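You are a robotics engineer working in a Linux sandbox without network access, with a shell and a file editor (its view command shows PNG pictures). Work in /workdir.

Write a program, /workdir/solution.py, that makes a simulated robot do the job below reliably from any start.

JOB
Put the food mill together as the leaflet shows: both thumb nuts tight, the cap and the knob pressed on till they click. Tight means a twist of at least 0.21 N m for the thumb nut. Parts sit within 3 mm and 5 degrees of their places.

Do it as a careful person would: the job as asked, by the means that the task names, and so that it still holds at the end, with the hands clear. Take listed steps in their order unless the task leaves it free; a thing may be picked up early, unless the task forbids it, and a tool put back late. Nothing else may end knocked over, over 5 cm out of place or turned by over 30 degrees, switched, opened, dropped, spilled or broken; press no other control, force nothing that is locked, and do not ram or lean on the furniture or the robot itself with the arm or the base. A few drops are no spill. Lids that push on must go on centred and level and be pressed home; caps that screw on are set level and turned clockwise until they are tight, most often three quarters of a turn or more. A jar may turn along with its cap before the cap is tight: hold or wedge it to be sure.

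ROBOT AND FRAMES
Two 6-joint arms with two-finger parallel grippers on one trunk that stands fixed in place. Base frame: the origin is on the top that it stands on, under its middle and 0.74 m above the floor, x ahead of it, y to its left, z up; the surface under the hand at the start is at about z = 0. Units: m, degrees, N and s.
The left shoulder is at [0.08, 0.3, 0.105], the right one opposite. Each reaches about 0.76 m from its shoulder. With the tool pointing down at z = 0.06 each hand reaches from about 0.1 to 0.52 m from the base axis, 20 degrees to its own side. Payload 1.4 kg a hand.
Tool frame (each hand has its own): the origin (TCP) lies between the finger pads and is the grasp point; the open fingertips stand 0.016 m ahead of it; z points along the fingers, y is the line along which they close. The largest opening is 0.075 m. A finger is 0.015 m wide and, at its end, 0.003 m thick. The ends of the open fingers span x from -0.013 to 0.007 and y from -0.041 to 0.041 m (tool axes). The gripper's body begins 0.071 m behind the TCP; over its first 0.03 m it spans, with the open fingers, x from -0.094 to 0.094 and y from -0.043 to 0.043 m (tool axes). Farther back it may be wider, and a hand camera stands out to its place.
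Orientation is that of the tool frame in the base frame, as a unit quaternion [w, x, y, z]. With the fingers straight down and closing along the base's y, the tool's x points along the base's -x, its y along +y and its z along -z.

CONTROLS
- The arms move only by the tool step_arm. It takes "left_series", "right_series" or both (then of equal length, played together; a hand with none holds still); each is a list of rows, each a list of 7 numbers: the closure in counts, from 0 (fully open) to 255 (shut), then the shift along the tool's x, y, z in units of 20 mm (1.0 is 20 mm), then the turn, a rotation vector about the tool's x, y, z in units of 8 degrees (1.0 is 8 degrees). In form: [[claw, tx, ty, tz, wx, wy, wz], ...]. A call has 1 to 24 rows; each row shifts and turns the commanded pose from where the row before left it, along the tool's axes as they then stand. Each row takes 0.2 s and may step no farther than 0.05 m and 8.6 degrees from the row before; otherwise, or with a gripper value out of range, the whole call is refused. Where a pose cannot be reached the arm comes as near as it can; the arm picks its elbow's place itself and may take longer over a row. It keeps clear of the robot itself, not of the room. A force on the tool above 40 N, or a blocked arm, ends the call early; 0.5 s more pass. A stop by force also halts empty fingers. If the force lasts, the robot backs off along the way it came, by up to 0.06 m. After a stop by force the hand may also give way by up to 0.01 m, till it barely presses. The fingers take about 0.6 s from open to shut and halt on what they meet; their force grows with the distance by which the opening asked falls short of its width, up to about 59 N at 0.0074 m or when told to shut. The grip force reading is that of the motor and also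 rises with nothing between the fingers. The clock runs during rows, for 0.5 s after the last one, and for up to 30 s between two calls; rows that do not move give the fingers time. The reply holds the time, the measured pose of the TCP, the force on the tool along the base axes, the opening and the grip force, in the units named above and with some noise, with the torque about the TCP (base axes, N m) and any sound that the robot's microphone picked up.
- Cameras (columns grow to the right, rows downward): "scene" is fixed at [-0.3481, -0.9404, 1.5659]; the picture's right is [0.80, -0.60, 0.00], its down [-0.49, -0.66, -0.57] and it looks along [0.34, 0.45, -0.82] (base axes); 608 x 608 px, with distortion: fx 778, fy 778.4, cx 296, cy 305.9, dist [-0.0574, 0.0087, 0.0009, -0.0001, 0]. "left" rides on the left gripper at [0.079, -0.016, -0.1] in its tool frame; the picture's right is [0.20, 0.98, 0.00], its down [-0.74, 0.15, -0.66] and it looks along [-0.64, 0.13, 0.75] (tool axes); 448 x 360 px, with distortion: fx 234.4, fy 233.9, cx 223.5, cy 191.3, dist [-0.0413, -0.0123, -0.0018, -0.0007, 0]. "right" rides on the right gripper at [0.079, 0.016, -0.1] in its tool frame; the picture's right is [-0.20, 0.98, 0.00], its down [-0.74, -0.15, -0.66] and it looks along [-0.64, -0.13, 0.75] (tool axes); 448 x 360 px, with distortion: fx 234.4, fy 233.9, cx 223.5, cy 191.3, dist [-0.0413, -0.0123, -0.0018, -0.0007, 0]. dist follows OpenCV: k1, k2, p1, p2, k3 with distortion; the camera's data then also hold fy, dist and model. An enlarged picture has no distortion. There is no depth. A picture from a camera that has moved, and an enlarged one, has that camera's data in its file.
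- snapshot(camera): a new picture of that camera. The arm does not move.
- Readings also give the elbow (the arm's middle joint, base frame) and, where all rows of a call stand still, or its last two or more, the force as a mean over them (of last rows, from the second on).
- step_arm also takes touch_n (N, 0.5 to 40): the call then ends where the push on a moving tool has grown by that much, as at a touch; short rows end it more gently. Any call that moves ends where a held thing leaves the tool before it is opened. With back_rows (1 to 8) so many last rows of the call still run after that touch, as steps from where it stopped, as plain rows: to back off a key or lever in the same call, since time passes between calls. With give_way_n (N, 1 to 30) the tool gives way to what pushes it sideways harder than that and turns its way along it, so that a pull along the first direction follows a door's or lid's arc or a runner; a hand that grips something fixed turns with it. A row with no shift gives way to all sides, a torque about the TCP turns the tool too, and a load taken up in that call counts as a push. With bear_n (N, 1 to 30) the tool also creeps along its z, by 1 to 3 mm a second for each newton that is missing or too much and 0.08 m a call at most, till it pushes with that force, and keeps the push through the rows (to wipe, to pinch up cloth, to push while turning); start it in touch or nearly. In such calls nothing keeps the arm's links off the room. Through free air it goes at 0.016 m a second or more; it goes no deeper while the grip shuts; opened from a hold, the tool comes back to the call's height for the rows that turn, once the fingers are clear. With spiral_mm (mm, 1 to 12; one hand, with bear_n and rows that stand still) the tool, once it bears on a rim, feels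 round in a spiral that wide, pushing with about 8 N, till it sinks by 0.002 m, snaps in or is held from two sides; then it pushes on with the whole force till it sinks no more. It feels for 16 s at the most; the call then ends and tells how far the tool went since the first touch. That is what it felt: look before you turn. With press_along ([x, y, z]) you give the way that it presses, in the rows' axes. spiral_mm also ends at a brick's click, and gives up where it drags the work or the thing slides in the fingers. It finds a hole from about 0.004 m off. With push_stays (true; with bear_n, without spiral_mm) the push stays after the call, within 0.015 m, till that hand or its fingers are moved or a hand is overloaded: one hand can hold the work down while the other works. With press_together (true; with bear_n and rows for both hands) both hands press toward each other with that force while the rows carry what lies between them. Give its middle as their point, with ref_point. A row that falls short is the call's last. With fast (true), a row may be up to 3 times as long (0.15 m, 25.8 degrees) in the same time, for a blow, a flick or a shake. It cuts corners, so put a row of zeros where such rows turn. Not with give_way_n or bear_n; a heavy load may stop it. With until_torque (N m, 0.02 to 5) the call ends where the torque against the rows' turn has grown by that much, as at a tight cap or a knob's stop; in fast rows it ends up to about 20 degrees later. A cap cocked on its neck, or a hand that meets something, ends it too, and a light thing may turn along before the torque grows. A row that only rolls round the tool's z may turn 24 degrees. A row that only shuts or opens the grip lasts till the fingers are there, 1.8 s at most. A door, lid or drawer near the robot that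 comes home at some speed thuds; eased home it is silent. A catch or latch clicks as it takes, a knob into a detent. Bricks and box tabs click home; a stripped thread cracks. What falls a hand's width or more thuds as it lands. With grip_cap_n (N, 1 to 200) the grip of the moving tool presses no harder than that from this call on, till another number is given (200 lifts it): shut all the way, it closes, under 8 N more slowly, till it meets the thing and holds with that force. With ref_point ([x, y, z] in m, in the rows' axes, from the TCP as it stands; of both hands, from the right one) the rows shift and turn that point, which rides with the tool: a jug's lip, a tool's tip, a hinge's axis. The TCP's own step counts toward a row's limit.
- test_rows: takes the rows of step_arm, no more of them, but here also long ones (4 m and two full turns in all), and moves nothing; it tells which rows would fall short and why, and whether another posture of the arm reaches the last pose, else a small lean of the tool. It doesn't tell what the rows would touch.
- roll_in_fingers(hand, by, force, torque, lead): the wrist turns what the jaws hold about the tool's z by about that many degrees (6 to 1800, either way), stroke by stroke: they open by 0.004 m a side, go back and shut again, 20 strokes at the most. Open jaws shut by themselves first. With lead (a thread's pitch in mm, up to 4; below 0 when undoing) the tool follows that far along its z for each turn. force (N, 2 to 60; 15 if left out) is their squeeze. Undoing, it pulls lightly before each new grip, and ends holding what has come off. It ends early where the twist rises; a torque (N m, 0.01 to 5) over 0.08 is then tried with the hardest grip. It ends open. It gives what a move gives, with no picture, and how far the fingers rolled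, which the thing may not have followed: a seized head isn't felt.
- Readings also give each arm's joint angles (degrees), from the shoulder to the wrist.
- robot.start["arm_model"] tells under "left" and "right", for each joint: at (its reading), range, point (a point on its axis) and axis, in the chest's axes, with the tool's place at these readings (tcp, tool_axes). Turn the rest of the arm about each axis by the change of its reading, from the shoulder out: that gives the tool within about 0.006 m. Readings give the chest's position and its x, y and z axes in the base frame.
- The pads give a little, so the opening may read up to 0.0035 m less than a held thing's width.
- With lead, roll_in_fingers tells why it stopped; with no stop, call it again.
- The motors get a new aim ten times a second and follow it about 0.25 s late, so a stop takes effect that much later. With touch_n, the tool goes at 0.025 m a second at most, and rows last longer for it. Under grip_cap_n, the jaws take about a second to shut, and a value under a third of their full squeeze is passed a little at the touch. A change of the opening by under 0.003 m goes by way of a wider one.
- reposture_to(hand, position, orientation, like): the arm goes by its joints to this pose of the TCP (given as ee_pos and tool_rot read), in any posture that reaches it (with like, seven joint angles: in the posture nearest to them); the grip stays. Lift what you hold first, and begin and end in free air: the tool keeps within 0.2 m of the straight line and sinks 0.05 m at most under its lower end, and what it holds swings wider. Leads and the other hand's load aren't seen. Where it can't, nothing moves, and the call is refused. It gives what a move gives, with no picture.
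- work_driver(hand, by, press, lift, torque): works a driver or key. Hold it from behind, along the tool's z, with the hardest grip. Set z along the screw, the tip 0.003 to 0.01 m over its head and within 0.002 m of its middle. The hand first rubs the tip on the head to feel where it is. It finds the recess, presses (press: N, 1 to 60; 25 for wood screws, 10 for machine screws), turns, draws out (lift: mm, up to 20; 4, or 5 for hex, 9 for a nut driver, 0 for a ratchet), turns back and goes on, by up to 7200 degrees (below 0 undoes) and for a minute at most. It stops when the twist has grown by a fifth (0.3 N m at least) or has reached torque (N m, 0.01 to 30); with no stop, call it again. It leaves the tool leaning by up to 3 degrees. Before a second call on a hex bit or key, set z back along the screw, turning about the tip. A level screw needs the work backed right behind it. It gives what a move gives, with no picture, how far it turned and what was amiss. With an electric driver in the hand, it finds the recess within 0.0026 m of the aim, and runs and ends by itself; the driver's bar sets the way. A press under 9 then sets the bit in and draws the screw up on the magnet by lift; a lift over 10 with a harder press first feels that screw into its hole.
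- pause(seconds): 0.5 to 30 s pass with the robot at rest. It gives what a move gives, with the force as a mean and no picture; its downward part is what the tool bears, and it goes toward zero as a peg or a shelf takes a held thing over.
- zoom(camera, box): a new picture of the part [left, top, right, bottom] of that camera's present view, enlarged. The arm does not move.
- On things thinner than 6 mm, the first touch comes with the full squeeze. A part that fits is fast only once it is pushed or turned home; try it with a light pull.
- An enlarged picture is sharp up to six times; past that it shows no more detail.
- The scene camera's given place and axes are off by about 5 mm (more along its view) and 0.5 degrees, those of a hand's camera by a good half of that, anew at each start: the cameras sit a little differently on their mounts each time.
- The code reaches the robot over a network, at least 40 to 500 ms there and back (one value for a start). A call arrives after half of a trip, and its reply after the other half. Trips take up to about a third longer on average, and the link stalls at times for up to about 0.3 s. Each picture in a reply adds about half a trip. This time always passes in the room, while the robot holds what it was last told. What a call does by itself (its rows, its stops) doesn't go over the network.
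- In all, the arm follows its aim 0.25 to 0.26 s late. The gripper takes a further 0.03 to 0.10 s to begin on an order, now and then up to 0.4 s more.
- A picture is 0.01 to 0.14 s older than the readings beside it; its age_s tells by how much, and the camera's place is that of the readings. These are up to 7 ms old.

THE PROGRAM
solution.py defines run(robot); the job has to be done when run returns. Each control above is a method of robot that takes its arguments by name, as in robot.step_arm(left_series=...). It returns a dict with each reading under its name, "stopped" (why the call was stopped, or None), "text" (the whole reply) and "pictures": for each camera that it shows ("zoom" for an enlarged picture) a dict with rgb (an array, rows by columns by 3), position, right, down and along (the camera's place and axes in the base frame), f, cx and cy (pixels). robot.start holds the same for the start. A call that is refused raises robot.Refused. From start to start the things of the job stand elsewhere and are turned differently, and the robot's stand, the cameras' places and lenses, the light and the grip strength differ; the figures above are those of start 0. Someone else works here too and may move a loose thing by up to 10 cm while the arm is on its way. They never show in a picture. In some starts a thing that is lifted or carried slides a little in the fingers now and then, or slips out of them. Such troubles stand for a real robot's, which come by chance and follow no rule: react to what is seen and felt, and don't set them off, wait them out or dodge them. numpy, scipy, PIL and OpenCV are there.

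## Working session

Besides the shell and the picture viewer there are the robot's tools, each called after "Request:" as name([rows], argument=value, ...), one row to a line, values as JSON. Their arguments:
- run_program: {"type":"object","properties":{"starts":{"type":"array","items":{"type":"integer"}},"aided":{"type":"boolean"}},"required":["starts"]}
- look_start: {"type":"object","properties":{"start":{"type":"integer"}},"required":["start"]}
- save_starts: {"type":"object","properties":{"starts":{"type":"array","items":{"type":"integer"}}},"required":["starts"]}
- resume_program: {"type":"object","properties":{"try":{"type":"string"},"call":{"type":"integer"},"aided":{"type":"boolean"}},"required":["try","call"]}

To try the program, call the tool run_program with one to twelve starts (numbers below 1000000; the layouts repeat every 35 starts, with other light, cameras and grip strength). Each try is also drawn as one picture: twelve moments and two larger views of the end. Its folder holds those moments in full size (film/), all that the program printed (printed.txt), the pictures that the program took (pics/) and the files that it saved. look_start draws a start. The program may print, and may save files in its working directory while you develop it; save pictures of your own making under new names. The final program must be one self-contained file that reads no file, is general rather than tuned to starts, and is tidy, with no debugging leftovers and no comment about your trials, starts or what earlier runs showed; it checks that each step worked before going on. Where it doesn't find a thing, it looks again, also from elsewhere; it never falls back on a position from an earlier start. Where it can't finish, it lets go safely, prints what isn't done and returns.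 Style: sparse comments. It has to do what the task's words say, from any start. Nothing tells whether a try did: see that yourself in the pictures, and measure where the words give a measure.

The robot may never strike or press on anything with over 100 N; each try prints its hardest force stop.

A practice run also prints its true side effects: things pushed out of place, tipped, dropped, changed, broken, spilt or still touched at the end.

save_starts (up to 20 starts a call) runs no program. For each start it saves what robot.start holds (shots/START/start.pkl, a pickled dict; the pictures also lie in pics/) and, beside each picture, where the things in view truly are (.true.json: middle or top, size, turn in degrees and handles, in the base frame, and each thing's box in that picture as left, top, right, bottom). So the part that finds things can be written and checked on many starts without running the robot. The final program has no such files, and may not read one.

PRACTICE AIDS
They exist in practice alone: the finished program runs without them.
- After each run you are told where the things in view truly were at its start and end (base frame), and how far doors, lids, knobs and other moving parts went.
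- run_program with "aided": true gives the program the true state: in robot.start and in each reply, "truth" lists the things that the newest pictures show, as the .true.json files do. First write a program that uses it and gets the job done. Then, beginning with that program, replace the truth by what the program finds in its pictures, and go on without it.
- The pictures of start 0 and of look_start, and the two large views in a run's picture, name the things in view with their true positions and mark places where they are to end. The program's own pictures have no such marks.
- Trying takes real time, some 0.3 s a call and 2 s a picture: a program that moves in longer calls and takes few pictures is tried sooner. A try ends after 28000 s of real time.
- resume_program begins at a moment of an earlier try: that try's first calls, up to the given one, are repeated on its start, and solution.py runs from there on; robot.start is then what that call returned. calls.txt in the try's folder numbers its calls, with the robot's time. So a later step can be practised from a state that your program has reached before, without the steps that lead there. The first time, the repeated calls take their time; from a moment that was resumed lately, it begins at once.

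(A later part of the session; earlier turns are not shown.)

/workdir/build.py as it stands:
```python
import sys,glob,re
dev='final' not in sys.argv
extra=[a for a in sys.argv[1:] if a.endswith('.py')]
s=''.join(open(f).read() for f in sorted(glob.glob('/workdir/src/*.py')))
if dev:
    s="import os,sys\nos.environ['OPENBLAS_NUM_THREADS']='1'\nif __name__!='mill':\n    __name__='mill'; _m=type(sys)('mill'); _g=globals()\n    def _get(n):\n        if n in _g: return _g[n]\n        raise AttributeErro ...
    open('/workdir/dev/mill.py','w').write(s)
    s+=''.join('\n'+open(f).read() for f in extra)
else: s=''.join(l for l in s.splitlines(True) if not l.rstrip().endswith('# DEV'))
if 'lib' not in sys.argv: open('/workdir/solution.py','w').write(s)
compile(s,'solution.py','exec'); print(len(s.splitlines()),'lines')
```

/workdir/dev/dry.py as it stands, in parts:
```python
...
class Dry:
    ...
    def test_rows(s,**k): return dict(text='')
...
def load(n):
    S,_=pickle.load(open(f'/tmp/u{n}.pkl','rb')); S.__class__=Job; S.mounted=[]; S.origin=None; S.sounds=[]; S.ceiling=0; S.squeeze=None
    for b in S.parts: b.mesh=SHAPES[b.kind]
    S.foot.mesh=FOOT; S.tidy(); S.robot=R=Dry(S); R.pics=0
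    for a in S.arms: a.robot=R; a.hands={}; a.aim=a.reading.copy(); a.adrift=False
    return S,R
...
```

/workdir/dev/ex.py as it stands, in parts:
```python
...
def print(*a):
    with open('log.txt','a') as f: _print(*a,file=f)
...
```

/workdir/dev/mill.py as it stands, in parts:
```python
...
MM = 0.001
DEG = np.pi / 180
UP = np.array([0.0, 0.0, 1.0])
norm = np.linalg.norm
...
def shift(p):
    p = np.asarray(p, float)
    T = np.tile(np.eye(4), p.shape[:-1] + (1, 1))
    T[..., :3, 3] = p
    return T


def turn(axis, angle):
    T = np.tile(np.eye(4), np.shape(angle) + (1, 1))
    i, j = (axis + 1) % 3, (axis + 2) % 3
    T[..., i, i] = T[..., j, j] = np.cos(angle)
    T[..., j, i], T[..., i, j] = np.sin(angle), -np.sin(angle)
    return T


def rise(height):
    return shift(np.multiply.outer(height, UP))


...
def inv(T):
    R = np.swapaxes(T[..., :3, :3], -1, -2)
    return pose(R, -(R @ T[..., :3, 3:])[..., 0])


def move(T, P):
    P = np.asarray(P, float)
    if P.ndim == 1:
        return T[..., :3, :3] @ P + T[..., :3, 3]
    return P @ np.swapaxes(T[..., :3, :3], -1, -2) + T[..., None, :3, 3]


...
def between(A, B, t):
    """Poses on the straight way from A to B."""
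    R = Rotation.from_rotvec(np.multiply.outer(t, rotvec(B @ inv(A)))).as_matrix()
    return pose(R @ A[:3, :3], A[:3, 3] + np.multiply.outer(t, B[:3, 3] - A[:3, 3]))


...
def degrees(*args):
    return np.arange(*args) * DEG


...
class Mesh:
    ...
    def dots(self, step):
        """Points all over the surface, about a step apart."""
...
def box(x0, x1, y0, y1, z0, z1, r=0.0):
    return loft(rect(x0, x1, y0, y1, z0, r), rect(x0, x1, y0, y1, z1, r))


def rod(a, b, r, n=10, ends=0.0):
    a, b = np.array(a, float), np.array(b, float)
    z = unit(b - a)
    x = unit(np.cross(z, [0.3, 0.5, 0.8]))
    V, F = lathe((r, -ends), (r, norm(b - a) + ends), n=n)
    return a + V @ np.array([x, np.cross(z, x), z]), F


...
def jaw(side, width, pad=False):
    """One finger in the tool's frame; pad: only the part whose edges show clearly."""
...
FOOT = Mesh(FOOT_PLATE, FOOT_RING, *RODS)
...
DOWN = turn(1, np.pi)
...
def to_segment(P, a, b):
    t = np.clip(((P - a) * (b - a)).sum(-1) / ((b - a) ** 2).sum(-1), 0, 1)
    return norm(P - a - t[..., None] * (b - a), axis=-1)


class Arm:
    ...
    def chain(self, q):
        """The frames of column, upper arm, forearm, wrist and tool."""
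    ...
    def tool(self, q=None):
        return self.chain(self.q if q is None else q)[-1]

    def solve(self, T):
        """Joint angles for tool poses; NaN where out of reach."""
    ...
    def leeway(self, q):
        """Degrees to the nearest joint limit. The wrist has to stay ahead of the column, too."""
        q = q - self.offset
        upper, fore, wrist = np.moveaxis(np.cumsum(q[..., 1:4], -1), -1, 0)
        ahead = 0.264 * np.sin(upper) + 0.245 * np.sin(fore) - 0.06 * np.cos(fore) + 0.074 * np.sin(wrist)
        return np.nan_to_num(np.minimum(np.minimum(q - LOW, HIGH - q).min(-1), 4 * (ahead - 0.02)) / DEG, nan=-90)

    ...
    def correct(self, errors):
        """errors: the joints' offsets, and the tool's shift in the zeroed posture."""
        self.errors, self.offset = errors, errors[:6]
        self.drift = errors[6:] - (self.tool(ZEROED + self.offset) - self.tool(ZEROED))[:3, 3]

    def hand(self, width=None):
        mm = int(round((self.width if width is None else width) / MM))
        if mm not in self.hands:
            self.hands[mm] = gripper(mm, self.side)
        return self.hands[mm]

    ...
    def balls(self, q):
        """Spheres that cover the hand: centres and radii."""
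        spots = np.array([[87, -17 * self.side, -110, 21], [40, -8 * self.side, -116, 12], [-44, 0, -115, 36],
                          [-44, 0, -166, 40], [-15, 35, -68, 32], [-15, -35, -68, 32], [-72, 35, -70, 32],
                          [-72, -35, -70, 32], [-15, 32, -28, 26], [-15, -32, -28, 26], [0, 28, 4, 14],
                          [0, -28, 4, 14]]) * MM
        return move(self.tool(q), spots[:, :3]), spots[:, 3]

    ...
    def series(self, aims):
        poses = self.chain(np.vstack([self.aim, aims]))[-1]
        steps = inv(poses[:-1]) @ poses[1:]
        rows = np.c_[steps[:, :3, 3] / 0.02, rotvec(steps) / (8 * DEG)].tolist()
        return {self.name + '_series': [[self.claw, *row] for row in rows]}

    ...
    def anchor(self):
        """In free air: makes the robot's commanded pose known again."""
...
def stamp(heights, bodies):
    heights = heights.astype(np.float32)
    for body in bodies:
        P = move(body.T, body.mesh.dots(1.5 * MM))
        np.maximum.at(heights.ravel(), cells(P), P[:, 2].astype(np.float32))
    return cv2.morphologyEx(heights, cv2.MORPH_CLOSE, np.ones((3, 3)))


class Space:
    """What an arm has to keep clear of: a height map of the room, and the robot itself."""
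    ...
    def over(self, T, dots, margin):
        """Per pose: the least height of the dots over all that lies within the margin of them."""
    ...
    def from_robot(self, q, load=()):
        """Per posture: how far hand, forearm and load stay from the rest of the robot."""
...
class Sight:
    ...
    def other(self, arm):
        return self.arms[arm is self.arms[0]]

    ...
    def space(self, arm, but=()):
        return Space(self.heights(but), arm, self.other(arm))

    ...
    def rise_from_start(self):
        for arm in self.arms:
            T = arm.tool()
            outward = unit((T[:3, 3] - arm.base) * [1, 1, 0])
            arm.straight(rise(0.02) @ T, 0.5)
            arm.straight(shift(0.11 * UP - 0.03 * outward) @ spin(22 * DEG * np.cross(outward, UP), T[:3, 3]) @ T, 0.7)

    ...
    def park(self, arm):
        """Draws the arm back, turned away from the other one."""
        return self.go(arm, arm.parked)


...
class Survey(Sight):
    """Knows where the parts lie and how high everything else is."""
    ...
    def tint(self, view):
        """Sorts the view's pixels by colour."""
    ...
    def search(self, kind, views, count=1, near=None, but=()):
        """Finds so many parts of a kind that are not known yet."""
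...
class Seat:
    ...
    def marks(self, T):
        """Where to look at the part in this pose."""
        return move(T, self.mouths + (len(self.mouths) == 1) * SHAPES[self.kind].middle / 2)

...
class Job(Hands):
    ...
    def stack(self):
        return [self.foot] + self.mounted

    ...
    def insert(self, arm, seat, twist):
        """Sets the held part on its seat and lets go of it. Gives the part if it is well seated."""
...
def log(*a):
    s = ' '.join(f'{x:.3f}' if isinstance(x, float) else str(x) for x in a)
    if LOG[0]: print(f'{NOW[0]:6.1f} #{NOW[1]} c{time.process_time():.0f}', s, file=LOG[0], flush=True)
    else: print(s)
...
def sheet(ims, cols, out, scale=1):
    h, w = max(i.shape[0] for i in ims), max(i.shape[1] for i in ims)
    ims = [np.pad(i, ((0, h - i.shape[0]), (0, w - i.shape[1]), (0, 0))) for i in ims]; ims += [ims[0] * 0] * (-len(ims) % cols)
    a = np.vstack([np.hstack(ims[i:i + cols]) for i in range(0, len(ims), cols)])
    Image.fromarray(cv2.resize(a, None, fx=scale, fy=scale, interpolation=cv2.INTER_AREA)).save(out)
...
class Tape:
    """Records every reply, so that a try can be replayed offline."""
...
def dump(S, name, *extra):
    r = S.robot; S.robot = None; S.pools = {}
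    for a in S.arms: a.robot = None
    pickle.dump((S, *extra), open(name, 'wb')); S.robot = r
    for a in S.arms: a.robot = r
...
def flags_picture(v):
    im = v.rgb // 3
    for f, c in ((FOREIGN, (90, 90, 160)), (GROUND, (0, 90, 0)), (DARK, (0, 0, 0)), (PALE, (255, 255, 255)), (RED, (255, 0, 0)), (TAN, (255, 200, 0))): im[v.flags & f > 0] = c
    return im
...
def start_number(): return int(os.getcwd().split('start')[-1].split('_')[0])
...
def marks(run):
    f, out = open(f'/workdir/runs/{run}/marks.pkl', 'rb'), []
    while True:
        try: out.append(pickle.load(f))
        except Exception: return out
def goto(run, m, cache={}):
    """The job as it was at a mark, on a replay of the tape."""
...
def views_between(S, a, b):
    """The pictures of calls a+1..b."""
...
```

View /tmp/v.jpg

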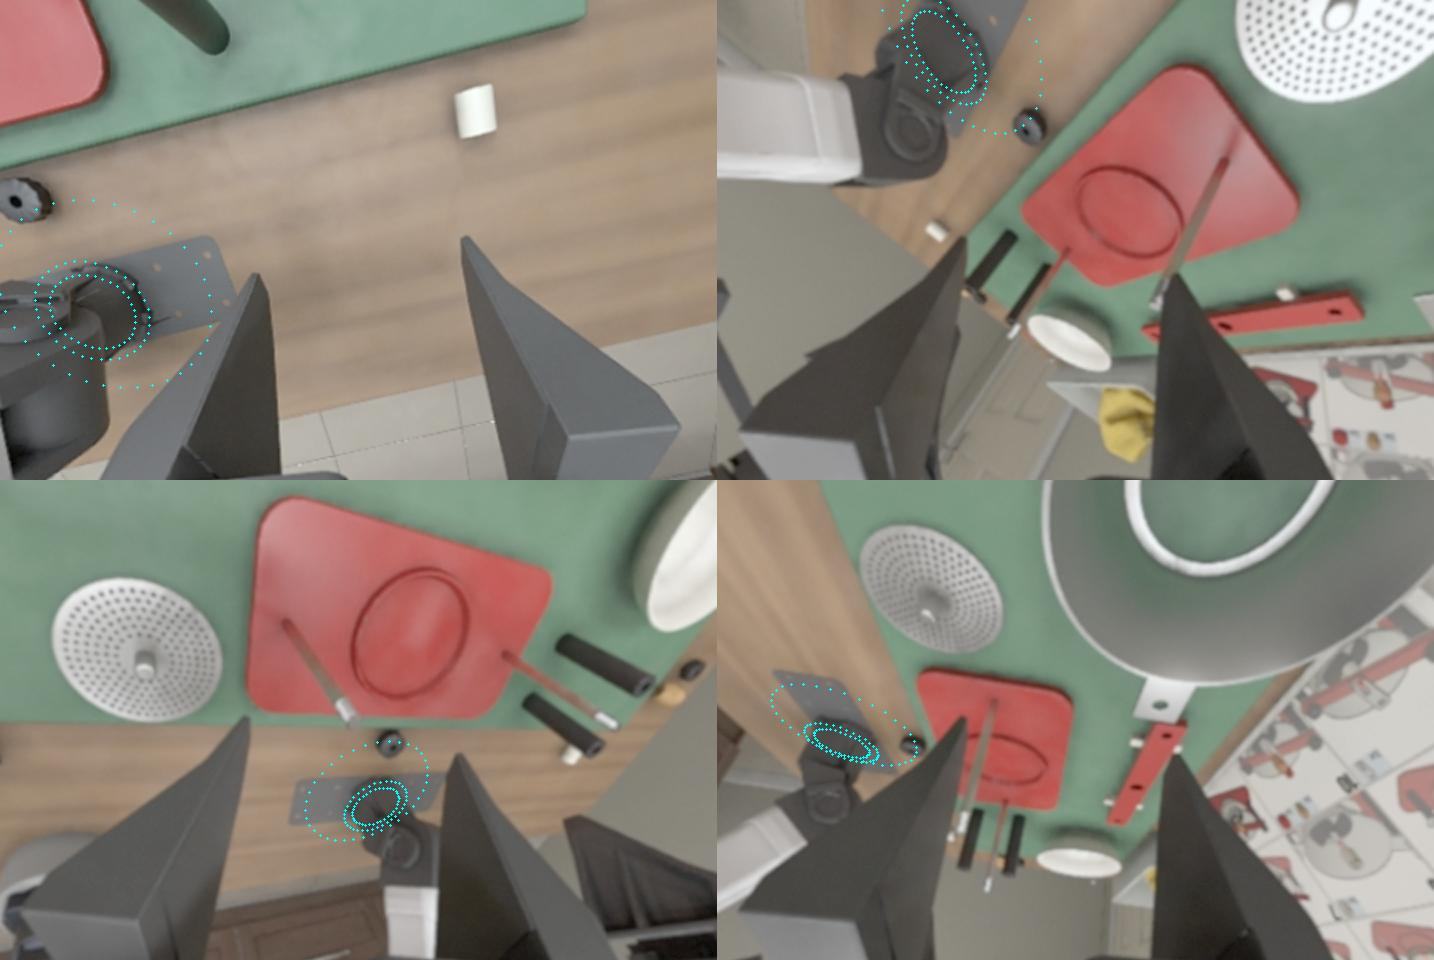

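```bash
cd /workdir && cat > /tmp/a.py <<'E'
import sys; sys.path.insert(0,'/workdir/dev')
import mill; from mill import *
S,V=pickle.load(open('/tmp/u15.pkl','rb')); S.foot.mesh=FOOT
H=stamp(S.floor,[S.foot]); 
for a in S.arms: a.hands={}; a.correct(np.zeros(9))
for p in ([.145,-.292,.011],[.115,-.235,.011],[.133,-.332,.011]):
  for arm in S.arms:
    o=S.other(arm); sp=Space(H,arm,o,o.parked)
    Y,P,R=[x.ravel() for x in np.meshgrid(degrees(0,360,7.5),degrees(-45,61,7.5),degrees(-30,31,7.5),indexing='ij')]
    T=shift(p)@turn(2,Y)@DOWN@turn(1,P)@turn(0,R)@rise(-0.011-0.012*abs(np.sin(R)))
    q=arm.solve(T); ok=arm.leeway(q)>1; hand=arm.hand(.037).dots(9*MM)
    ok[ok]=sp.over(T[ok],hand,2*MM)>MM
    q,T,Y,P,R=q[ok],T[ok],Y[ok],P[ok],R[ok]
    W=move(T,hand); rr=norm(W[...,:2]-[.06,-.3],axis=2)
    col=np.where(W[...,2]<.16,rr,1).min(1)
    g=sp.from_robot(q) if len(q) else []
    print(p,arm.name,len(q))
    for r in (0,7.5,15,22.5,30):
        k=np.flatnonzero(abs(abs(R/DEG)-r)<1)
        for j in k[np.argsort(-col[k])][:1].tolist()+k[np.argsort(-g[k])][:1].tolist(): print('   roll',R[j]/DEG//1,'pitch',P[j]/DEG//1,'yaw',Y[j]/DEG//1,len(k),'q',np.round(q[j]/DEG),'axis dist',round(col[j]/MM),'model gap',round(g[j]/MM))
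E
python /tmp/a.py
```

```text
[0.145, -0.292, 0.011] left 238
   roll 0.0 pitch -45.0 yaw 307.0 8 q [-87.  50.  65.  26. -24. -26.] axis dist 26 model gap -78
   roll 0.0 pitch -45.0 yaw 307.0 8 q [-87.  50.  65.  26. -24. -26.] axis dist 26 model gap -78
   roll 7.0 pitch -45.0 yaw 307.0 27 q [-85.  46.  73.  18. -15. -23.] axis dist 37 model gap -71
   roll 7.0 pitch -45.0 yaw 307.0 27 q [-85.  46.  73.  18. -15. -23.] axis dist 37 model gap -71
   roll 14.0 pitch -45.0 yaw 307.0 58 q [-82.  44.  79.  11.  -7. -21.] axis dist 49 model gap -62
   roll 14.0 pitch 14.0 yaw 37.0 58 q [ -76.   57.   50.   53.    7. -117.] axis dist 19 model gap -47
   roll 22.0 pitch -15.0 yaw 345.0 98 q [-79.  60.  40.  53.  -3. -60.] axis dist 50 model gap -51
   roll 22.0 pitch -8.0 yaw 352.0 98 q [-78.  65.  31.  60.   1. -69.] axis dist 35 model gap -40
   roll 29.0 pitch 0.0 yaw 0.0 47 q [-76.  53.  58.  40.   7. -77.] axis dist 37 model gap -35
   roll 29.0 pitch 0.0 yaw 0.0 47 q [-76.  53.  58.  40.   7. -77.] axis dist 37 model gap -35
[0.145, -0.292, 0.011] right 1051
   roll 0.0 pitch -8.0 yaw 337.0 128 q [  0. -41. 154.  61.   3.  22.] axis dist 43 model gap -11
   roll 0.0 pitch 7.0 yaw 345.0 128 q [ -4. -21. 147.  61.  -1.  11.] axis dist 32 model gap -10
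   roll 7.0 pitch -8.0 yaw 337.0 282 q [ 11. -36. 152.  62.  10.  34.] axis dist 57 model gap -11
   roll -8.0 pitch 7.0 yaw 330.0 282 q [-19. -24. 149.  61.  -9.  11.] axis dist 34 model gap -5
   roll 14.0 pitch -8.0 yaw 345.0 294 q [ 22. -30. 150.  63.  16.  39.] axis dist 61 model gap -7
   roll 14.0 pitch 0.0 yaw 345.0 294 q [ 17. -22. 147.  63.  13.  33.] axis dist 60 model gap 4
   roll 22.0 pitch -8.0 yaw 352.0 238 q [ 33. -24. 148.  65.  22.  44.] axis dist 64 model gap -4
   roll 22.0 pitch 0.0 yaw 352.0 238 q [ 27. -17. 146.  65.  18.  37.] axis dist 64 model gap 5
   roll 29.0 pitch 0.0 yaw 0.0 109 q [ 38. -11. 145.  66.  23.  42.] axis dist 66 model gap 6
   roll 29.0 pitch 0.0 yaw 0.0 109 q [ 38. -11. 145.  66.  23.  42.] axis dist 66 model gap 6
[0.115, -0.235, 0.011] left 813
   roll 0.0 pitch -45.0 yaw 232.0 90 q [-76.  41.  80.  27.  33.  41.] axis dist 66 model gap -26
   roll 0.0 pitch -45.0 yaw 239.0 90 q [-77.  38.  85.  20.  29.  33.] axis dist 62 model gap -23
   roll 7.0 pitch -45.0 yaw 232.0 223 q [-75.  47.  68.  41.  40.  47.] axis dist 67 model gap -25
   roll -8.0 pitch -45.0 yaw 239.0 223 q [-79.  34.  93.  11.  21.  29.] axis dist 63 model gap -21
   roll -15.0 pitch -45.0 yaw 232.0 250 q [-80.  32.  97.   7.  19.  33.] axis dist 68 model gap -22
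   roll -15.0 pitch -45.0 yaw 239.0 250 q [-82.  31.  99.   4.  12.  26.] axis dist 63 model gap -21
   roll 22.0 pitch 14.0 yaw 7.0 180 q [-74.  44.  75.  40.  17. -88.] axis dist 71 model gap -12
   roll 22.0 pitch 14.0 yaw 7.0 180 q [-74.  44.  75.  40.  17. -88.] axis dist 71 model gap -12
   roll 29.0 pitch 0.0 yaw 14.0 70 q [-80.  34.  90.  26.  -3. -95.] axis dist 72 model gap -19
   roll 29.0 pitch 0.0 yaw 22.0 70 q [ -82.   34.   91.   26.   -7. -103.] axis dist 68 model gap -19
[0.115, -0.235, 0.011] right 2038
   roll 0.0 pitch 22.0 yaw 0.0 309 q [ 22.  -6. 143.  63.  -8.  20.] axis dist 66 model gap 11
   roll 0.0 pitch 22.0 yaw 0.0 309 q [ 22.  -6. 143.  63.  -8.  20.] axis dist 66 model gap 11
   roll 7.0 pitch 22.0 yaw 14.0 566 q [ 37.  -1. 140.  65.  -1.  20.] axis dist 70 model gap 4
   roll 7.0 pitch 22.0 yaw 0.0 566 q [ 28.  -3. 141.  65.  -4.  26.] axis dist 67 model gap 11
   roll 14.0 pitch 14.0 yaw 22.0 529 q [ 50.  -6. 141.  65.   6.  27.] axis dist 72 model gap -1
   roll 14.0 pitch 14.0 yaw 352.0 529 q [ 34.  -7. 142.  66.   2.  40.] axis dist 67 model gap 12
   roll 22.0 pitch 14.0 yaw 29.0 429 q [ 61.  -1. 139.  67.  12.  30.] axis dist 76 model gap -7
   roll 22.0 pitch 14.0 yaw 345.0 429 q [ 35.  -1. 139.  69.   4.  48.] axis dist 68 model gap 14
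   roll 29.0 pitch 0.0 yaw 37.0 205 q [ 78. -10. 143.  67.  22.  45.] axis dist 76 model gap -11
   roll 29.0 pitch 0.0 yaw 345.0 205 q [ 50.  -3. 139.  72.  12.  68.] axis dist 68 model gap 12
[0.133, -0.332, 0.011] left 128
   roll 0.0 pitch -45.0 yaw 255.0 10 q [-80.  60.  47.  31.  18.  18.] axis dist 33 model gap -74
   roll 0.0 pitch -45.0 yaw 262.0 10 q [-81.  58.  52.  27.  12.  12.] axis dist 31 model gap -74
   roll 7.0 pitch -45.0 yaw 262.0 26 q [-79.  61.  45.  33.  20.  14.] axis dist 42 model gap -65
   roll 7.0 pitch -45.0 yaw 262.0 26 q [-79.  61.  45.  33.  20.  14.] axis dist 42 model gap -65
   roll 14.0 pitch -45.0 yaw 262.0 33 q [-76.  68.  32.  42.  29.  17.] axis dist 53 model gap -55
   roll 14.0 pitch -45.0 yaw 262.0 33 q [-76.  68.  32.  42.  29.  17.] axis dist 53 model gap -55
   roll 22.0 pitch 7.0 yaw 29.0 27 q [ -80.   72.   20.   65.   -1. -111.] axis dist 18 model gap -50
   roll 22.0 pitch 7.0 yaw 29.0 27 q [ -80.   72.   20.   65.   -1. -111.] axis dist 18 model gap -50
   roll -30.0 pitch -15.0 yaw 172.0 32 q [-81.  68.  27.  59.  21.  97.] axis dist 5 model gap -83
   roll 29.0 pitch 0.0 yaw 22.0 32 q [ -82.   60.   45.   46.   -7. -102.] axis dist 2 model gap -67
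[0.133, -0.332, 0.011] right 1897
   roll 0.0 pitch 22.0 yaw 285.0 293 q [-54.  -7. 145.  64.  -8.  20.] axis dist 61 model gap 1
   roll 0.0 pitch 14.0 yaw 300.0 293 q [-43. -14. 146.  63.  -4.  17.] axis dist 50 model gap 4
   roll 7.0 pitch 14.0 yaw 292.0 536 q [-39. -12. 144.  64.  -0.  27.] axis dist 63 model gap 7
   roll 7.0 pitch 14.0 yaw 292.0 536 q [-39. -12. 144.  64.  -0.  27.] axis dist 63 model gap 7
   roll 14.0 pitch 7.0 yaw 300.0 493 q [-24. -15. 144.  65.   8.  36.] axis dist 65 model gap 6
   roll 14.0 pitch 22.0 yaw 270.0 493 q [-49.  -2. 141.  67.  -3.  37.] axis dist 61 model gap 8
   roll 22.0 pitch 0.0 yaw 315.0 394 q [ -5. -17. 146.  66.  17.  42.] axis dist 69 model gap 2
   roll -23.0 pitch 7.0 yaw 14.0 394 q [-28.  -8. 142.  67. -11. -44.] axis dist 63 model gap 11
   roll -30.0 pitch 7.0 yaw 7.0 181 q [-38.  -2. 139.  69. -16. -47.] axis dist 67 model gap 18
   roll -30.0 pitch 7.0 yaw 7.0 181 q [-38.  -2. 139.  69. -16. -47.] axis dist 67 model gap 18
```

```bash
cd /workdir && cat > dev/run_self2.py <<'E'
def run(robot):
    robot = Tape(robot); S = Survey(robot)
    try:
        S.rise_from_start()
        for arm in S.arms: S.park(arm)
        out = []; arm = S.arms[1]; n = 20000; g = np.random.default_rng(start_number())
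        b, r = g.uniform(-80, 80, n) * DEG, g.uniform(0.05, 0.095, n)
        T = shift(np.c_[0.06 + r * np.cos(b), -0.3 + r * np.sin(b), g.uniform(-0.005, 0.035, n)]) @ turn(2, b + g.uniform(-80, 80, n) * DEG) @ DOWN @ turn(1, g.uniform(-20, 40, n) * DEG) @ turn(0, g.uniform(-40, 40, n) * DEG)
        out_way = np.c_[np.cos(b), np.sin(b), 0 * b] * 0.06 + UP * 0.03
        A = shift(out_way) @ T
        qa, qt = arm.solve(A), arm.solve(T); sp = S.space(arm)
        ok = (arm.leeway(qa) > 2) & (arm.leeway(qt) > 0.5); ok[ok] = sp.from_robot(qa[ok]) > 0.01
        arm.anchor()
        for k in np.flatnonzero(ok)[:450]:
            way = np.vstack([np.linspace(arm.aim, qa[k], 9)[1:], arm.solve(between(A[k], T[k], np.linspace(0, 1, 17)[1:]))])
            if np.isnan(way).any(): continue
            arm.claw = int(g.choice([0, 120, 255]))
            try: out.append((way, arm.claw, robot.test_rows(**arm.series(way))['text']))
            except robot.Refused: pass
        dump(S, 'state.pkl', out)
    except Exception:
        import traceback; log(traceback.format_exc()); print('FAILED'); return
E
python build.py dev/run_self2.py
```

```text
2405 lines
```

Request:
run_program(starts=[1,4])

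```text
start 1: the program ran to its end; ended at 122 s after 460 calls; force stops 0; side effects: none; picture: runs/019_start1/film.png
truly, at the start (base frame, m): catch bowl middle [0.392, -0.207, 0.039], turned -90.0 degrees; spacer tube middle [0.272, -0.147, 0.064], turned -90.0 degrees; spacer tube middle [0.207, -0.147, 0.064], turned -90.0 degrees; mill hopper middle [0.38, 0.323, 0.046], turned -90.0 degrees; sieve disc middle [0.198, 0.261, 0.028], turned -98.0 degrees; mill paddle middle [0.136, 0.391, 0.045], turned 75.0 degrees; thrust bush middle [0.122, 0.02, 0.014], turned 127.0 degrees; mill bridge middle [0.412, 0.038, 0.031], turned -90.0 degrees; mill crank middle [0.393, -0.337, 0.042], turned 0.0 degrees; thumb nut middle [0.109, -0.119, 0.009], turned 24.0 degrees; thumb nut middle [0.416, -0.397, 0.009], turned 76.0 degrees; spindle cap middle [0.182, -0.364, 0.025], turned 103.0 degrees; yellow t-shirt middle [0.608, -0.29, 0.039]; shirt basket middle [0.599, -0.3, 0.033], turned -90.0 degrees; mill leaflet middle [0.597, 0.124, 0.133], turned -91.0 degrees; red napkin middle [0.353, 0.562, 0.035]
truly, at the end (base frame, m): catch bowl middle [0.392, -0.207, 0.039], turned -90.0 degrees; spacer tube middle [0.272, -0.147, 0.064], turned -90.0 degrees; spacer tube middle [0.207, -0.147, 0.064], turned -90.0 degrees; mill hopper middle [0.38, 0.323, 0.046], turned -90.0 degrees; sieve disc middle [0.198, 0.261, 0.028], turned -98.0 degrees; mill paddle middle [0.136, 0.391, 0.045], turned 75.0 degrees; thrust bush middle [0.122, 0.02, 0.014], turned 127.0 degrees; mill bridge middle [0.412, 0.038, 0.031], turned -90.0 degrees; mill crank middle [0.393, -0.337, 0.042], turned 0.0 degrees; thumb nut middle [0.416, -0.397, 0.009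], turned 76.0 degrees; spindle cap middle [0.182, -0.364, 0.025], turned 103.0 degrees; crank knob middle [0.201, -0.243, 0.037], turned 45.0 degrees; red napkin middle [0.353, 0.562, 0.035]; blue tea towel middle [0.407, 0.594, 0.019]; linen basket middle [0.427, 0.573, 0.033], turned 0.0 degrees; mill foot middle [0.257, 0.038, 0.085], turned -90.0 degrees

start 4: the program ran to its end; ended at 233 s after 460 calls; force stops 0; side effects: none; picture: runs/019_start4/film.png
truly, at the start (base frame, m): catch bowl middle [0.392, -0.507, 0.039], turned -90.0 degrees; spacer tube middle [0.272, -0.447, 0.064], turned -90.0 degrees; spacer tube middle [0.207, -0.447, 0.064], turned -90.0 degrees; mill hopper middle [0.38, 0.023, 0.046], turned -90.0 degrees; sieve disc middle [0.232, -0.057, 0.028], turned -90.0 degrees; mill paddle middle [0.185, 0.11, 0.059], turned 6.0 degrees; thrust bush middle [0.252, -0.517, 0.03], turned 168.0 degrees; mill bridge middle [0.412, -0.262, 0.031], turned -90.0 degrees; mill crank middle [0.393, -0.637, 0.042], turned 0.0 degrees; thumb nut middle [0.41, -0.717, 0.009], turned 124.0 degrees; thumb nut middle [0.153, -0.498, 0.012], turned -19.0 degrees; spindle cap middle [0.122, -0.626, 0.009], turned -148.0 degrees; crank knob middle [0.217, -0.572, 0.037], turned 55.0 degrees; blue tea towel middle [0.407, 0.294, 0.019]; red napkin middle [0.353, 0.262, 0.035]; linen basket middle [0.427, 0.273, 0.033], turned 0.0 degrees
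truly, at the end (base frame, m): catch bowl middle [0.392, -0.507, 0.039], turned -90.0 degrees; spacer tube middle [0.272, -0.447, 0.064], turned -90.0 degrees; spacer tube middle [0.207, -0.447, 0.064], turned -90.0 degrees; mill hopper middle [0.38, 0.023, 0.046], turned -90.0 degrees; sieve disc middle [0.232, -0.057, 0.028], turned -90.0 degrees; mill paddle middle [0.185, 0.11, 0.059], turned 6.0 degrees; thrust bush middle [0.252, -0.517, 0.03], turned 168.0 degrees; mill bridge middle [0.412, -0.262, 0.031], turned -90.0 degrees; mill crank middle [0.393, -0.637, 0.042], turned 0.0 degrees; thumb nut middle [0.41, -0.717, 0.009], turned 124.0 degrees; thumb nut middle [0.153, -0.498, 0.012], turned -19.0 degrees; spindle cap middle [0.122, -0.626, 0.009], turned -148.0 degrees; crank knob middle [0.217, -0.572, 0.037], turned 55.0 degrees; mill foot middle [0.257, -0.262, 0.085], turned -90.0 degrees; red napkin middle [0.353, 0.262, 0.035]; mill board middle [0.322, -0.262, 0.016], turned -90.0 degrees
```

```bash
cd /workdir && cat > /tmp/a.py <<'E'
import sys; sys.path.insert(0,'/workdir/dev')
import mill; from mill import *
import re,collections
D=[]
for r in ('019_start1','019_start4'):
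    S,out=pickle.load(open(f'/workdir/runs/{r}/state.pkl','rb')); D+=out
arm=S.arms[1]
print(collections.Counter(re.sub(r'[-\d.]+','N',t.split('(')[1].split(';')[0]) if '(' in t else t for *_,t in D))
Q,Y,C=[],[],[]
for way,claw,t in D:
    m=re.search(r'row (\d+)',t); k=int(m.group(1))-1 if m else 24
    if m and 'body' not in t: continue
    for i in range(7,min(k+1,24)): Q.append(way[i]); Y.append(i==k); C.append(claw)
S0,out=pickle.load(open('/workdir/runs/011_start1/state.pkl','rb'))
n0=len(Q)
for aim,a,g,t in out:
    m=re.search(r'row (\d+)',t); k=int(m.group(1))-1 if m else 12
    if m and 'body' not in t: continue
    way=np.linspace(aim,a,13)[1:]
    for i in range(0,min(k+1,12)): Q.append(way[i]); Y.append(i==k); C.append(0)
Q,Y,C=map(np.array,(Q,Y,C)); pickle.dump((S,Q,Y,C,n0),open('/tmp/guard.pkl','wb'))
g=Space(S.clutter,arm,S.arms[0]).from_robot(Q)
print(len(Q),Y.sum(),Y[:n0].sum())
for c in (0,120,255): print(c,np.percentile(g[:n0][(Y&(C==c))[:n0]]/MM,[0,10,50,90,100]),np.percentile(g[:n0][(~Y&(C==c))[:n0]]/MM,[0,1,10]))
T=arm.tool(Q[:n0]); r=norm(T[:,:2,3]-[.06,-.3],axis=1)
for lo in range(50,110,10): k=(r>lo*MM)&(r<(lo+10)*MM)&(T[:,2,3]<.02); print(lo,(k&~Y[:n0]).sum(),(k&Y[:n0]).sum())
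E
python /tmp/a.py
```

```text
Counter({"row N: the arm would meet the robot's body": 773, 'every row is in reach': 127})
11170 866 767
0 [-32.325  -6.969   5.919  20.586  34.632] [-40.581 -18.647   2.631]
120 [-36.857  -6.593   5.834  21.055  33.046] [-33.424 -15.844   1.533]
255 [-33.524  -7.11    5.545  21.41   35.937] [-29.614 -14.423   1.989]
50 5 2
60 41 6
70 106 12
80 213 32
90 313 45
100 258 33
```

```bash
cd /workdir && cat > /tmp/a.py <<'E'
import sys; sys.path.insert(0,'/workdir/dev')
import mill; from mill import *
S,Q,Y,C,n0=pickle.load(open('/tmp/guard.pkl','rb')); arm=S.arms[1]
near=Y|np.r_[Y[1:],False]|(np.arange(len(Y))%4==0); Q,Y=Q[near],Y[near]
w=75; span=46
groups=dict(tip=Mesh(jaw(1,w),jaw(-1,w)).dots(8*MM))
f=groups['tip']; groups=dict(tip=f[f[:,2]>-.012],mid=f[(f[:,2]<=-.012)&(f[:,2]>-.043)],root=f[f[:,2]<=-.043],body=Mesh(box(-90,4,-46,46,-88,-61)).dots(12*MM),motor=Mesh(rod((-44,0,-88),(-44,0,-190),31)).dots(14*MM),cam=np.array([[.085,.016,-.108]]))
F=arm.chain(Q); base=np.array([.06,-.3,0])
def d_seg(P,k,a,b):
    a,b=np.multiply(a,MM),np.multiply(b,MM); return to_segment(P,move(F[k],a)[:,None],move(F[k],b)[:,None]).min(1)
D={}
for n,dots in groups.items():
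    P=move(F[4],dots)
    D[n,'plate']=norm(np.maximum(abs(P-base-[0,0,-.02])-[.036,.1,.02],0),axis=2).min(1)
    D[n,'col']=d_seg(P,0,(0,0,-105),(0,0,-50))
    D[n,'sh']=d_seg(P,0,(20,-15,0),(20,15,0))
    D[n,'up']=d_seg(P,1,(0,0,30),(0,0,264))
ex=np.zeros(len(Y),bool)
for k,d in D.items():
    t=np.percentile(d[~Y],[0,.3,2]); e=Y&(d<t[1]); ex|=e
    print(k,np.round(t/MM),e.sum())
print(Y.sum(),ex.sum())
pickle.dump((Q,Y,D),open('/tmp/guard2.pkl','wb'))
E
python /tmp/a.py; python -c "import torch" ; python -c "import jax"; python -c "import sklearn"
```

```text
('tip', 'plate') [0. 0. 2.] 0
('tip', 'col') [29. 41. 48.] 12
('tip', 'sh') [41. 47. 56.] 13
('tip', 'up') [62. 69. 79.] 10
('mid', 'plate') [ 0.  7. 20.] 5
('mid', 'col') [43. 50. 58.] 11
('mid', 'sh') [34. 39. 45.] 32
('mid', 'up') [49. 56. 63.] 21
('root', 'plate') [12. 21. 38.] 8
('root', 'col') [45. 53. 64.] 14
('root', 'sh') [33. 36. 43.] 34
('root', 'up') [47. 52. 58.] 35
('body', 'plate') [28. 40. 56.] 10
('body', 'col') [58. 64. 77.] 12
('body', 'sh') [38. 43. 51.] 25
('body', 'up') [53. 59. 68.] 20
('motor', 'plate') [59. 72. 89.] 12
('motor', 'col') [ 91. 102. 115.] 12
('motor', 'sh') [50. 71. 84.] 14
('motor', 'up') [67. 85. 96.] 15
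('cam', 'plate') [ 67.  81. 104.] 8
('cam', 'col') [ 86.  92. 101.] 7
('cam', 'sh') [48. 52. 59.] 19
('cam', 'up') [46. 49. 53.] 46
866 184Traceback (most recent call last):
  File "<string>", line 1, in <module>
    import torch
ModuleNotFoundError: No module named 'torch'
Traceback (most recent call last):
  File "<string>", line 1, in <module>
    import jax
ModuleNotFoundError: No module named 'jax'
Traceback (most recent call last):
  File "<string>", line 1, in <module>
    import sklearn
ModuleNotFoundError: No module named 'sklearn'
```

```bash
cd /workdir && cat > /tmp/a.py <<'E'
import sys; sys.path.insert(0,'/workdir/dev')
import mill; from mill import *
from scipy.optimize import minimize
S,Q,Y,C,n0=pickle.load(open('/tmp/guard.pkl','rb')); arm=S.arms[1]
near=Y|np.r_[Y[1:],False]|np.r_[Y[2:],False,False]|(np.arange(len(Y))%6==0); Q,Y=Q[near],Y[near]
F=arm.chain(Q); B=np.tile(shift([.06,-.3,0]),(len(Q),1,1)); fr=[B,F[0],F[1]]
M=np.stack([inv(f)@F[4] for f in fr],1); R,t=M[...,:3,:3],M[...,:3,3]*1e3
g=np.random.default_rng(int(sys.argv[1]))
H=np.array([[87,17,-110,25],[40,8,-116,15],[-44,0,-115,36],[-44,0,-166,40],[-15,35,-68,25],[-15,-35,-68,25],[-72,35,-70,25],[-72,-35,-70,25],[-10,40,-28,18],[-10,-40,-28,18],[0,38,8,10],[0,-38,8,10]],float)
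Bs=np.array([[0,0,20,40],[20,60,-10,30],[20,-60,-10,30],[0,0,-50,40],[20,20,0,38],[20,-20,0,38],[0,15,50,34],[0,-15,50,34],[0,15,90,34],[0,-15,90,34],[0,15,140,34],[0,-15,140,34],[0,0,200,34]],float); K=np.array([0,0,0,1,1,1,2,2,2,2,2,2,2])
x0=np.r_[H.ravel(),Bs.ravel()]; w=np.where(Y,2.,1.)
def f(x,soft,ret=False):
    h,b=x[:H.size].reshape(-1,4),x[H.size:].reshape(-1,4)
    P=np.einsum('nfij,hj->nfhi',R,h[:,:3])+t[:,:,None]
    V=P[:,K]-b[None,:,None,:3]; d=norm(V,axis=3); gap=d-b[None,:,None,3]-h[None,None,:,3]
    m=gap.min((1,2)); e=np.exp(-(gap-m[:,None,None])/soft); s=e.sum((1,2)); G=m-soft*np.log(s); e/=s[:,None,None]
    if ret: return m,gap
    z=np.where(Y,G,-G)/2.0; L=(w*np.logaddexp(0,z)).sum()+((x-x0)**2).sum()/300
    dG=w/(1+np.exp(-z))*np.where(Y,1,-1)/2.0; e=e*dG[:,None,None]; U=V/d[...,None]*e[...,None]
    gh=np.c_[np.einsum('nbhi,nbij->hj',U,R[:,K]),-e.sum((0,1))]; gb=np.c_[-U.sum((0,2)),-e.sum((0,2))]
    return L,np.r_[gh.ravel(),gb.ravel()]+2*(x-x0)/300
x=x0+g.normal(0,2,len(x0))
for soft in (3,1): x=minimize(f,x,args=(soft,),jac=True,method='L-BFGS-B',options=dict(maxiter=150)).x
m,gap=f(x,1,True); print(f(x,1)[0],np.percentile(m[Y],[1,10,50,90,99]),np.percentile(m[~Y],[.2,1,5,10]))
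print(np.round(x[:H.size].reshape(-1,4))); print(np.c_[K,np.round(x[H.size:].reshape(-1,4))])
k=gap[Y].reshape(Y.sum(),-1).argmin(1); print(np.bincount(k,minlength=gap[0].size).reshape(gap[0].shape))
E
time timeout 500 python /tmp/a.py 0
```

```text
1565.016043806602 [-21.864  -6.576  -2.363   0.563   5.303] [-15.75   -3.685  -0.947   0.187]
[[  87.   21. -107.   19.]
 [  42.   13. -100.   11.]
 [ -36.    2. -117.   41.]
 [ -54.    0. -257.  101.]
 [  -3.   58.  -63.   16.]
 [  -5.  -52.  -62.   21.]
 [ -79.   31.  -62.   36.]
 [ -69.  -44.  -69.   34.]
 [  -8.   41.  -27.   22.]
 [  -2.  -42.  -24.   18.]
 [   2.   41.    9.   13.]
 [   3.  -39.   11.   12.]]
[[  0.  -6.   1.  26.  32.]
 [  0.  -1.  69.  42.  38.]
 [  0.   5. -71.  41.  31.]
 [  1.   0.   5. -57.  37.]
 [  1.  17.   5.  -2.  44.]
 [  1.   7. -22.  -4.  32.]
 [  2.  12.   7.  49.  23.]
 [  2.  -9.  -3.  37.  45.]
 [  2.   2.  11.  82.  25.]
 [  2.  -6. -10.  89.  27.]
 [  2.  -1.  15. 141.  33.]
 [  2.  -2. -15. 141.  32.]
 [  2.  27. -15. 268. 125.]]
[[  0   0   0   0   0   0   0   0   0   0   0   1]
 [  3   0   0   0   3   2   0   4  33   7 109  35]
 [  1   1   0   0   0  27   2   2   3  49  17 111]
 [  0   0   0   0   0   0   0   0   0   1   9  10]
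 [ 19   4   2   1  75  92   2   3   9  13   0   2]
 [  5   0   0   0   0   2   0   0   0   0   0   0]
 [ 48   0   0   0   0   0   0   0   0   0   0   0]
 [128   0   0   0   0   0   0   0   0   0   0   0]
 [ 10   0   0   0   0   0   0   0   0   0   0   0]
 [  1   0   0   0   0   0   0   0   0   0   0   0]
 [  0   0   0   0   0   0   0   0   0   0   0   0]
 [  0   0   0   0   0   0   0   0   0   0   0   0]
 [  1   0   0  19   0   0   0   0   0   0   0   0]]
real	1m47.941s
user	1m35.804s
sys	0m8.911s
```

```bash
cd /workdir && cat > /tmp/a.py <<'E'
import sys; sys.path.insert(0,'/workdir/dev')
import mill; from mill import *
from scipy.optimize import minimize
S,Q,Y,C,n0=pickle.load(open('/tmp/guard.pkl','rb')); arm=S.arms[1]
rest=Space(S.clutter,arm,S.arms[0]); P,rad=arm.balls(Q); oth=np.min([(to_segment(P,a,b)-rad-r).min(1) for a,b,r in rest.rods],0)
near=(Y|np.r_[Y[1:],False]|np.r_[Y[2:],False,False]|(np.arange(len(Y))%6==0))&(oth>.03); Q,Y=Q[near],Y[near]
F=arm.chain(Q); B=np.tile(shift([.06,-.3,0]),(len(Q),1,1)); fr=[B,F[0],F[1]]
M=[(inv(f)@F[4]).astype(np.float32) for f in fr]
for m in M: m[:,:3,3]*=1e3
x0=np.array([87,21,-107,20, -4,55,-62,19, -74,37,-65,34, -6,41,-26,20, 2,40,10,13,  0,70,41,35, -100,-55,36, 15,8,-3,42, 0,30,34.]); w=np.where(Y,2.,1.)
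def f(x,ret=False):
    h=np.vstack([x[:4],[40,10,-110,12],[-40,0,-117,40],[-44,0,-166,40],x[4:20].reshape(4,4),x[4:20].reshape(4,4)*[1,-1,1,1]])
    P=[move(m,h[:,:3]) for m in M]; a=np.array
    gap=np.stack([to_segment(P[0],a([x[20],-x[21],x[22]]),a([x[20],x[21],x[22]]))-x[23],to_segment(P[1],a([0,0,x[24]]),a([0,0,x[25]]))-x[26],
      to_segment(P[1],a([x[27],-x[28],x[29]]),a([x[27],x[28],x[29]]))-x[30],to_segment(P[2],a([x[31],0,x[32]]),a([x[31],0,264]))-x[33]],1)-h[:,3]
    m=gap.min((1,2))
    if ret: return m,gap
    G=m-np.log(np.exp(-(gap-m[:,None,None])).sum((1,2))); z=np.where(Y,G,-G)/2
    return (w*np.minimum(np.logaddexp(0,z),2+.2*np.maximum(z,0))).sum()+((x-x0)**2).sum()/100
x=minimize(f,x0,method='L-BFGS-B',options=dict(maxiter=40,eps=.05)).x
m,gap=f(x,True); print(f(x),np.percentile(m[Y],[1,10,50,90,97,99]),np.percentile(m[~Y],[.2,1,5,10]))
print(np.round(x[:20]).reshape(-1,4),np.round(x[20:]))
k=gap[Y].reshape(Y.sum(),-1).argmin(1); print(np.bincount(k,minlength=gap[0].size).reshape(gap[0].shape))
print(np.c_[np.round(Q[Y&(m>5)]/DEG),m[Y&(m>5)]][:14])
E
time timeout 500 python /tmp/a.py 0
```

```text
1470.5407831777466 [-22.048  -8.131  -2.425   1.107   2.808   4.478] [-17.792  -5.989  -2.139  -0.466]
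[[  79.   20. -109.   21.]
 [  -4.   54.  -64.   16.]
 [ -73.   39.  -67.   36.]
 [  -4.   42.  -27.   17.]
 [  -0.   37.   10.   12.]] [   5.   74.   43.   33. -100.  -55.   27.   21.   -0.   -2.   43.   -2.   30.   39.]
[[  6   0   0   0   3   2  39 127  30   3  62 160]
 [  0   0   0   0   0   0   0   0   0   0   0   0]
 [ 21   5   1   1  69   2  12   0  85   3  12   3]
 [196   0   0   0   0   0   0   0   0   0   0   0]]
[[ 72.     10.    131.     76.     14.    -36.      7.437]
 [ 12.     18.    133.     64.     -7.     -6.      5.186]
 [-69.    -47.    133.     63.     26.      2.      6.096]
 [ 50.    -38.    139.     56.     17.    -19.      6.802]
 [ 99.    -15.    133.     71.    -19.      3.     13.069]
 [-94.    -46.    143.     42.     -0.      5.      8.349]]
real	0m52.070s
user	0m51.650s
sys	0m0.211s
```

```bash
cd /workdir && cat /tmp/rp1.txt /tmp/rp2.txt; cat > /tmp/a.py <<'E'
import sys; sys.path.insert(0,'/workdir/dev')
import mill; from mill import *
run='018_start3'; M=marks(run); print([(m[0],m[1]) for m in M if m[0]>500])
m=[m for m in M if m[1]=='drop_load'][-1]
S,args=goto(run,m); V=views_between(S,m[0],560)
for v in V: S.tint(v)
print([(v.n,v.arm and v.arm.name,v.zoomed) for v in V])
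sheet([v.rgb for v in V[:6]]+[flags_picture(v) for v in V[:3]],3,'/tmp/v.jpg')
E
python /tmp/a.py
```

```text
018_start3 Trouble('the paddle is not to be found')
018_start3 657 659
018_start4 Trouble('the hopper is not to be found')
018_start4 463 465
018_start5 Trouble('the bridge could not be put on')
018_start5 1144 1146
018_start1 890 895
018_start6 Trouble('the cap could not be put on')
018_start6 1232 1234
018_start9 Trouble('the knob could not be put on')
018_start9 960 962
018_start8 908 912
[(501, 'measure'), (511, 'measure'), (514, 'inspect'), (523, 'plan'), (536, 'check_hold'), (539, 'drop_load'), (541, 'inspect')]
[(544, 'right', False), (545, 'right', True), (547, 'right', False), (548, 'right', True), (550, 'right', False), (553, 'right', False), (556, 'right', False), (559, 'right', False)]
```

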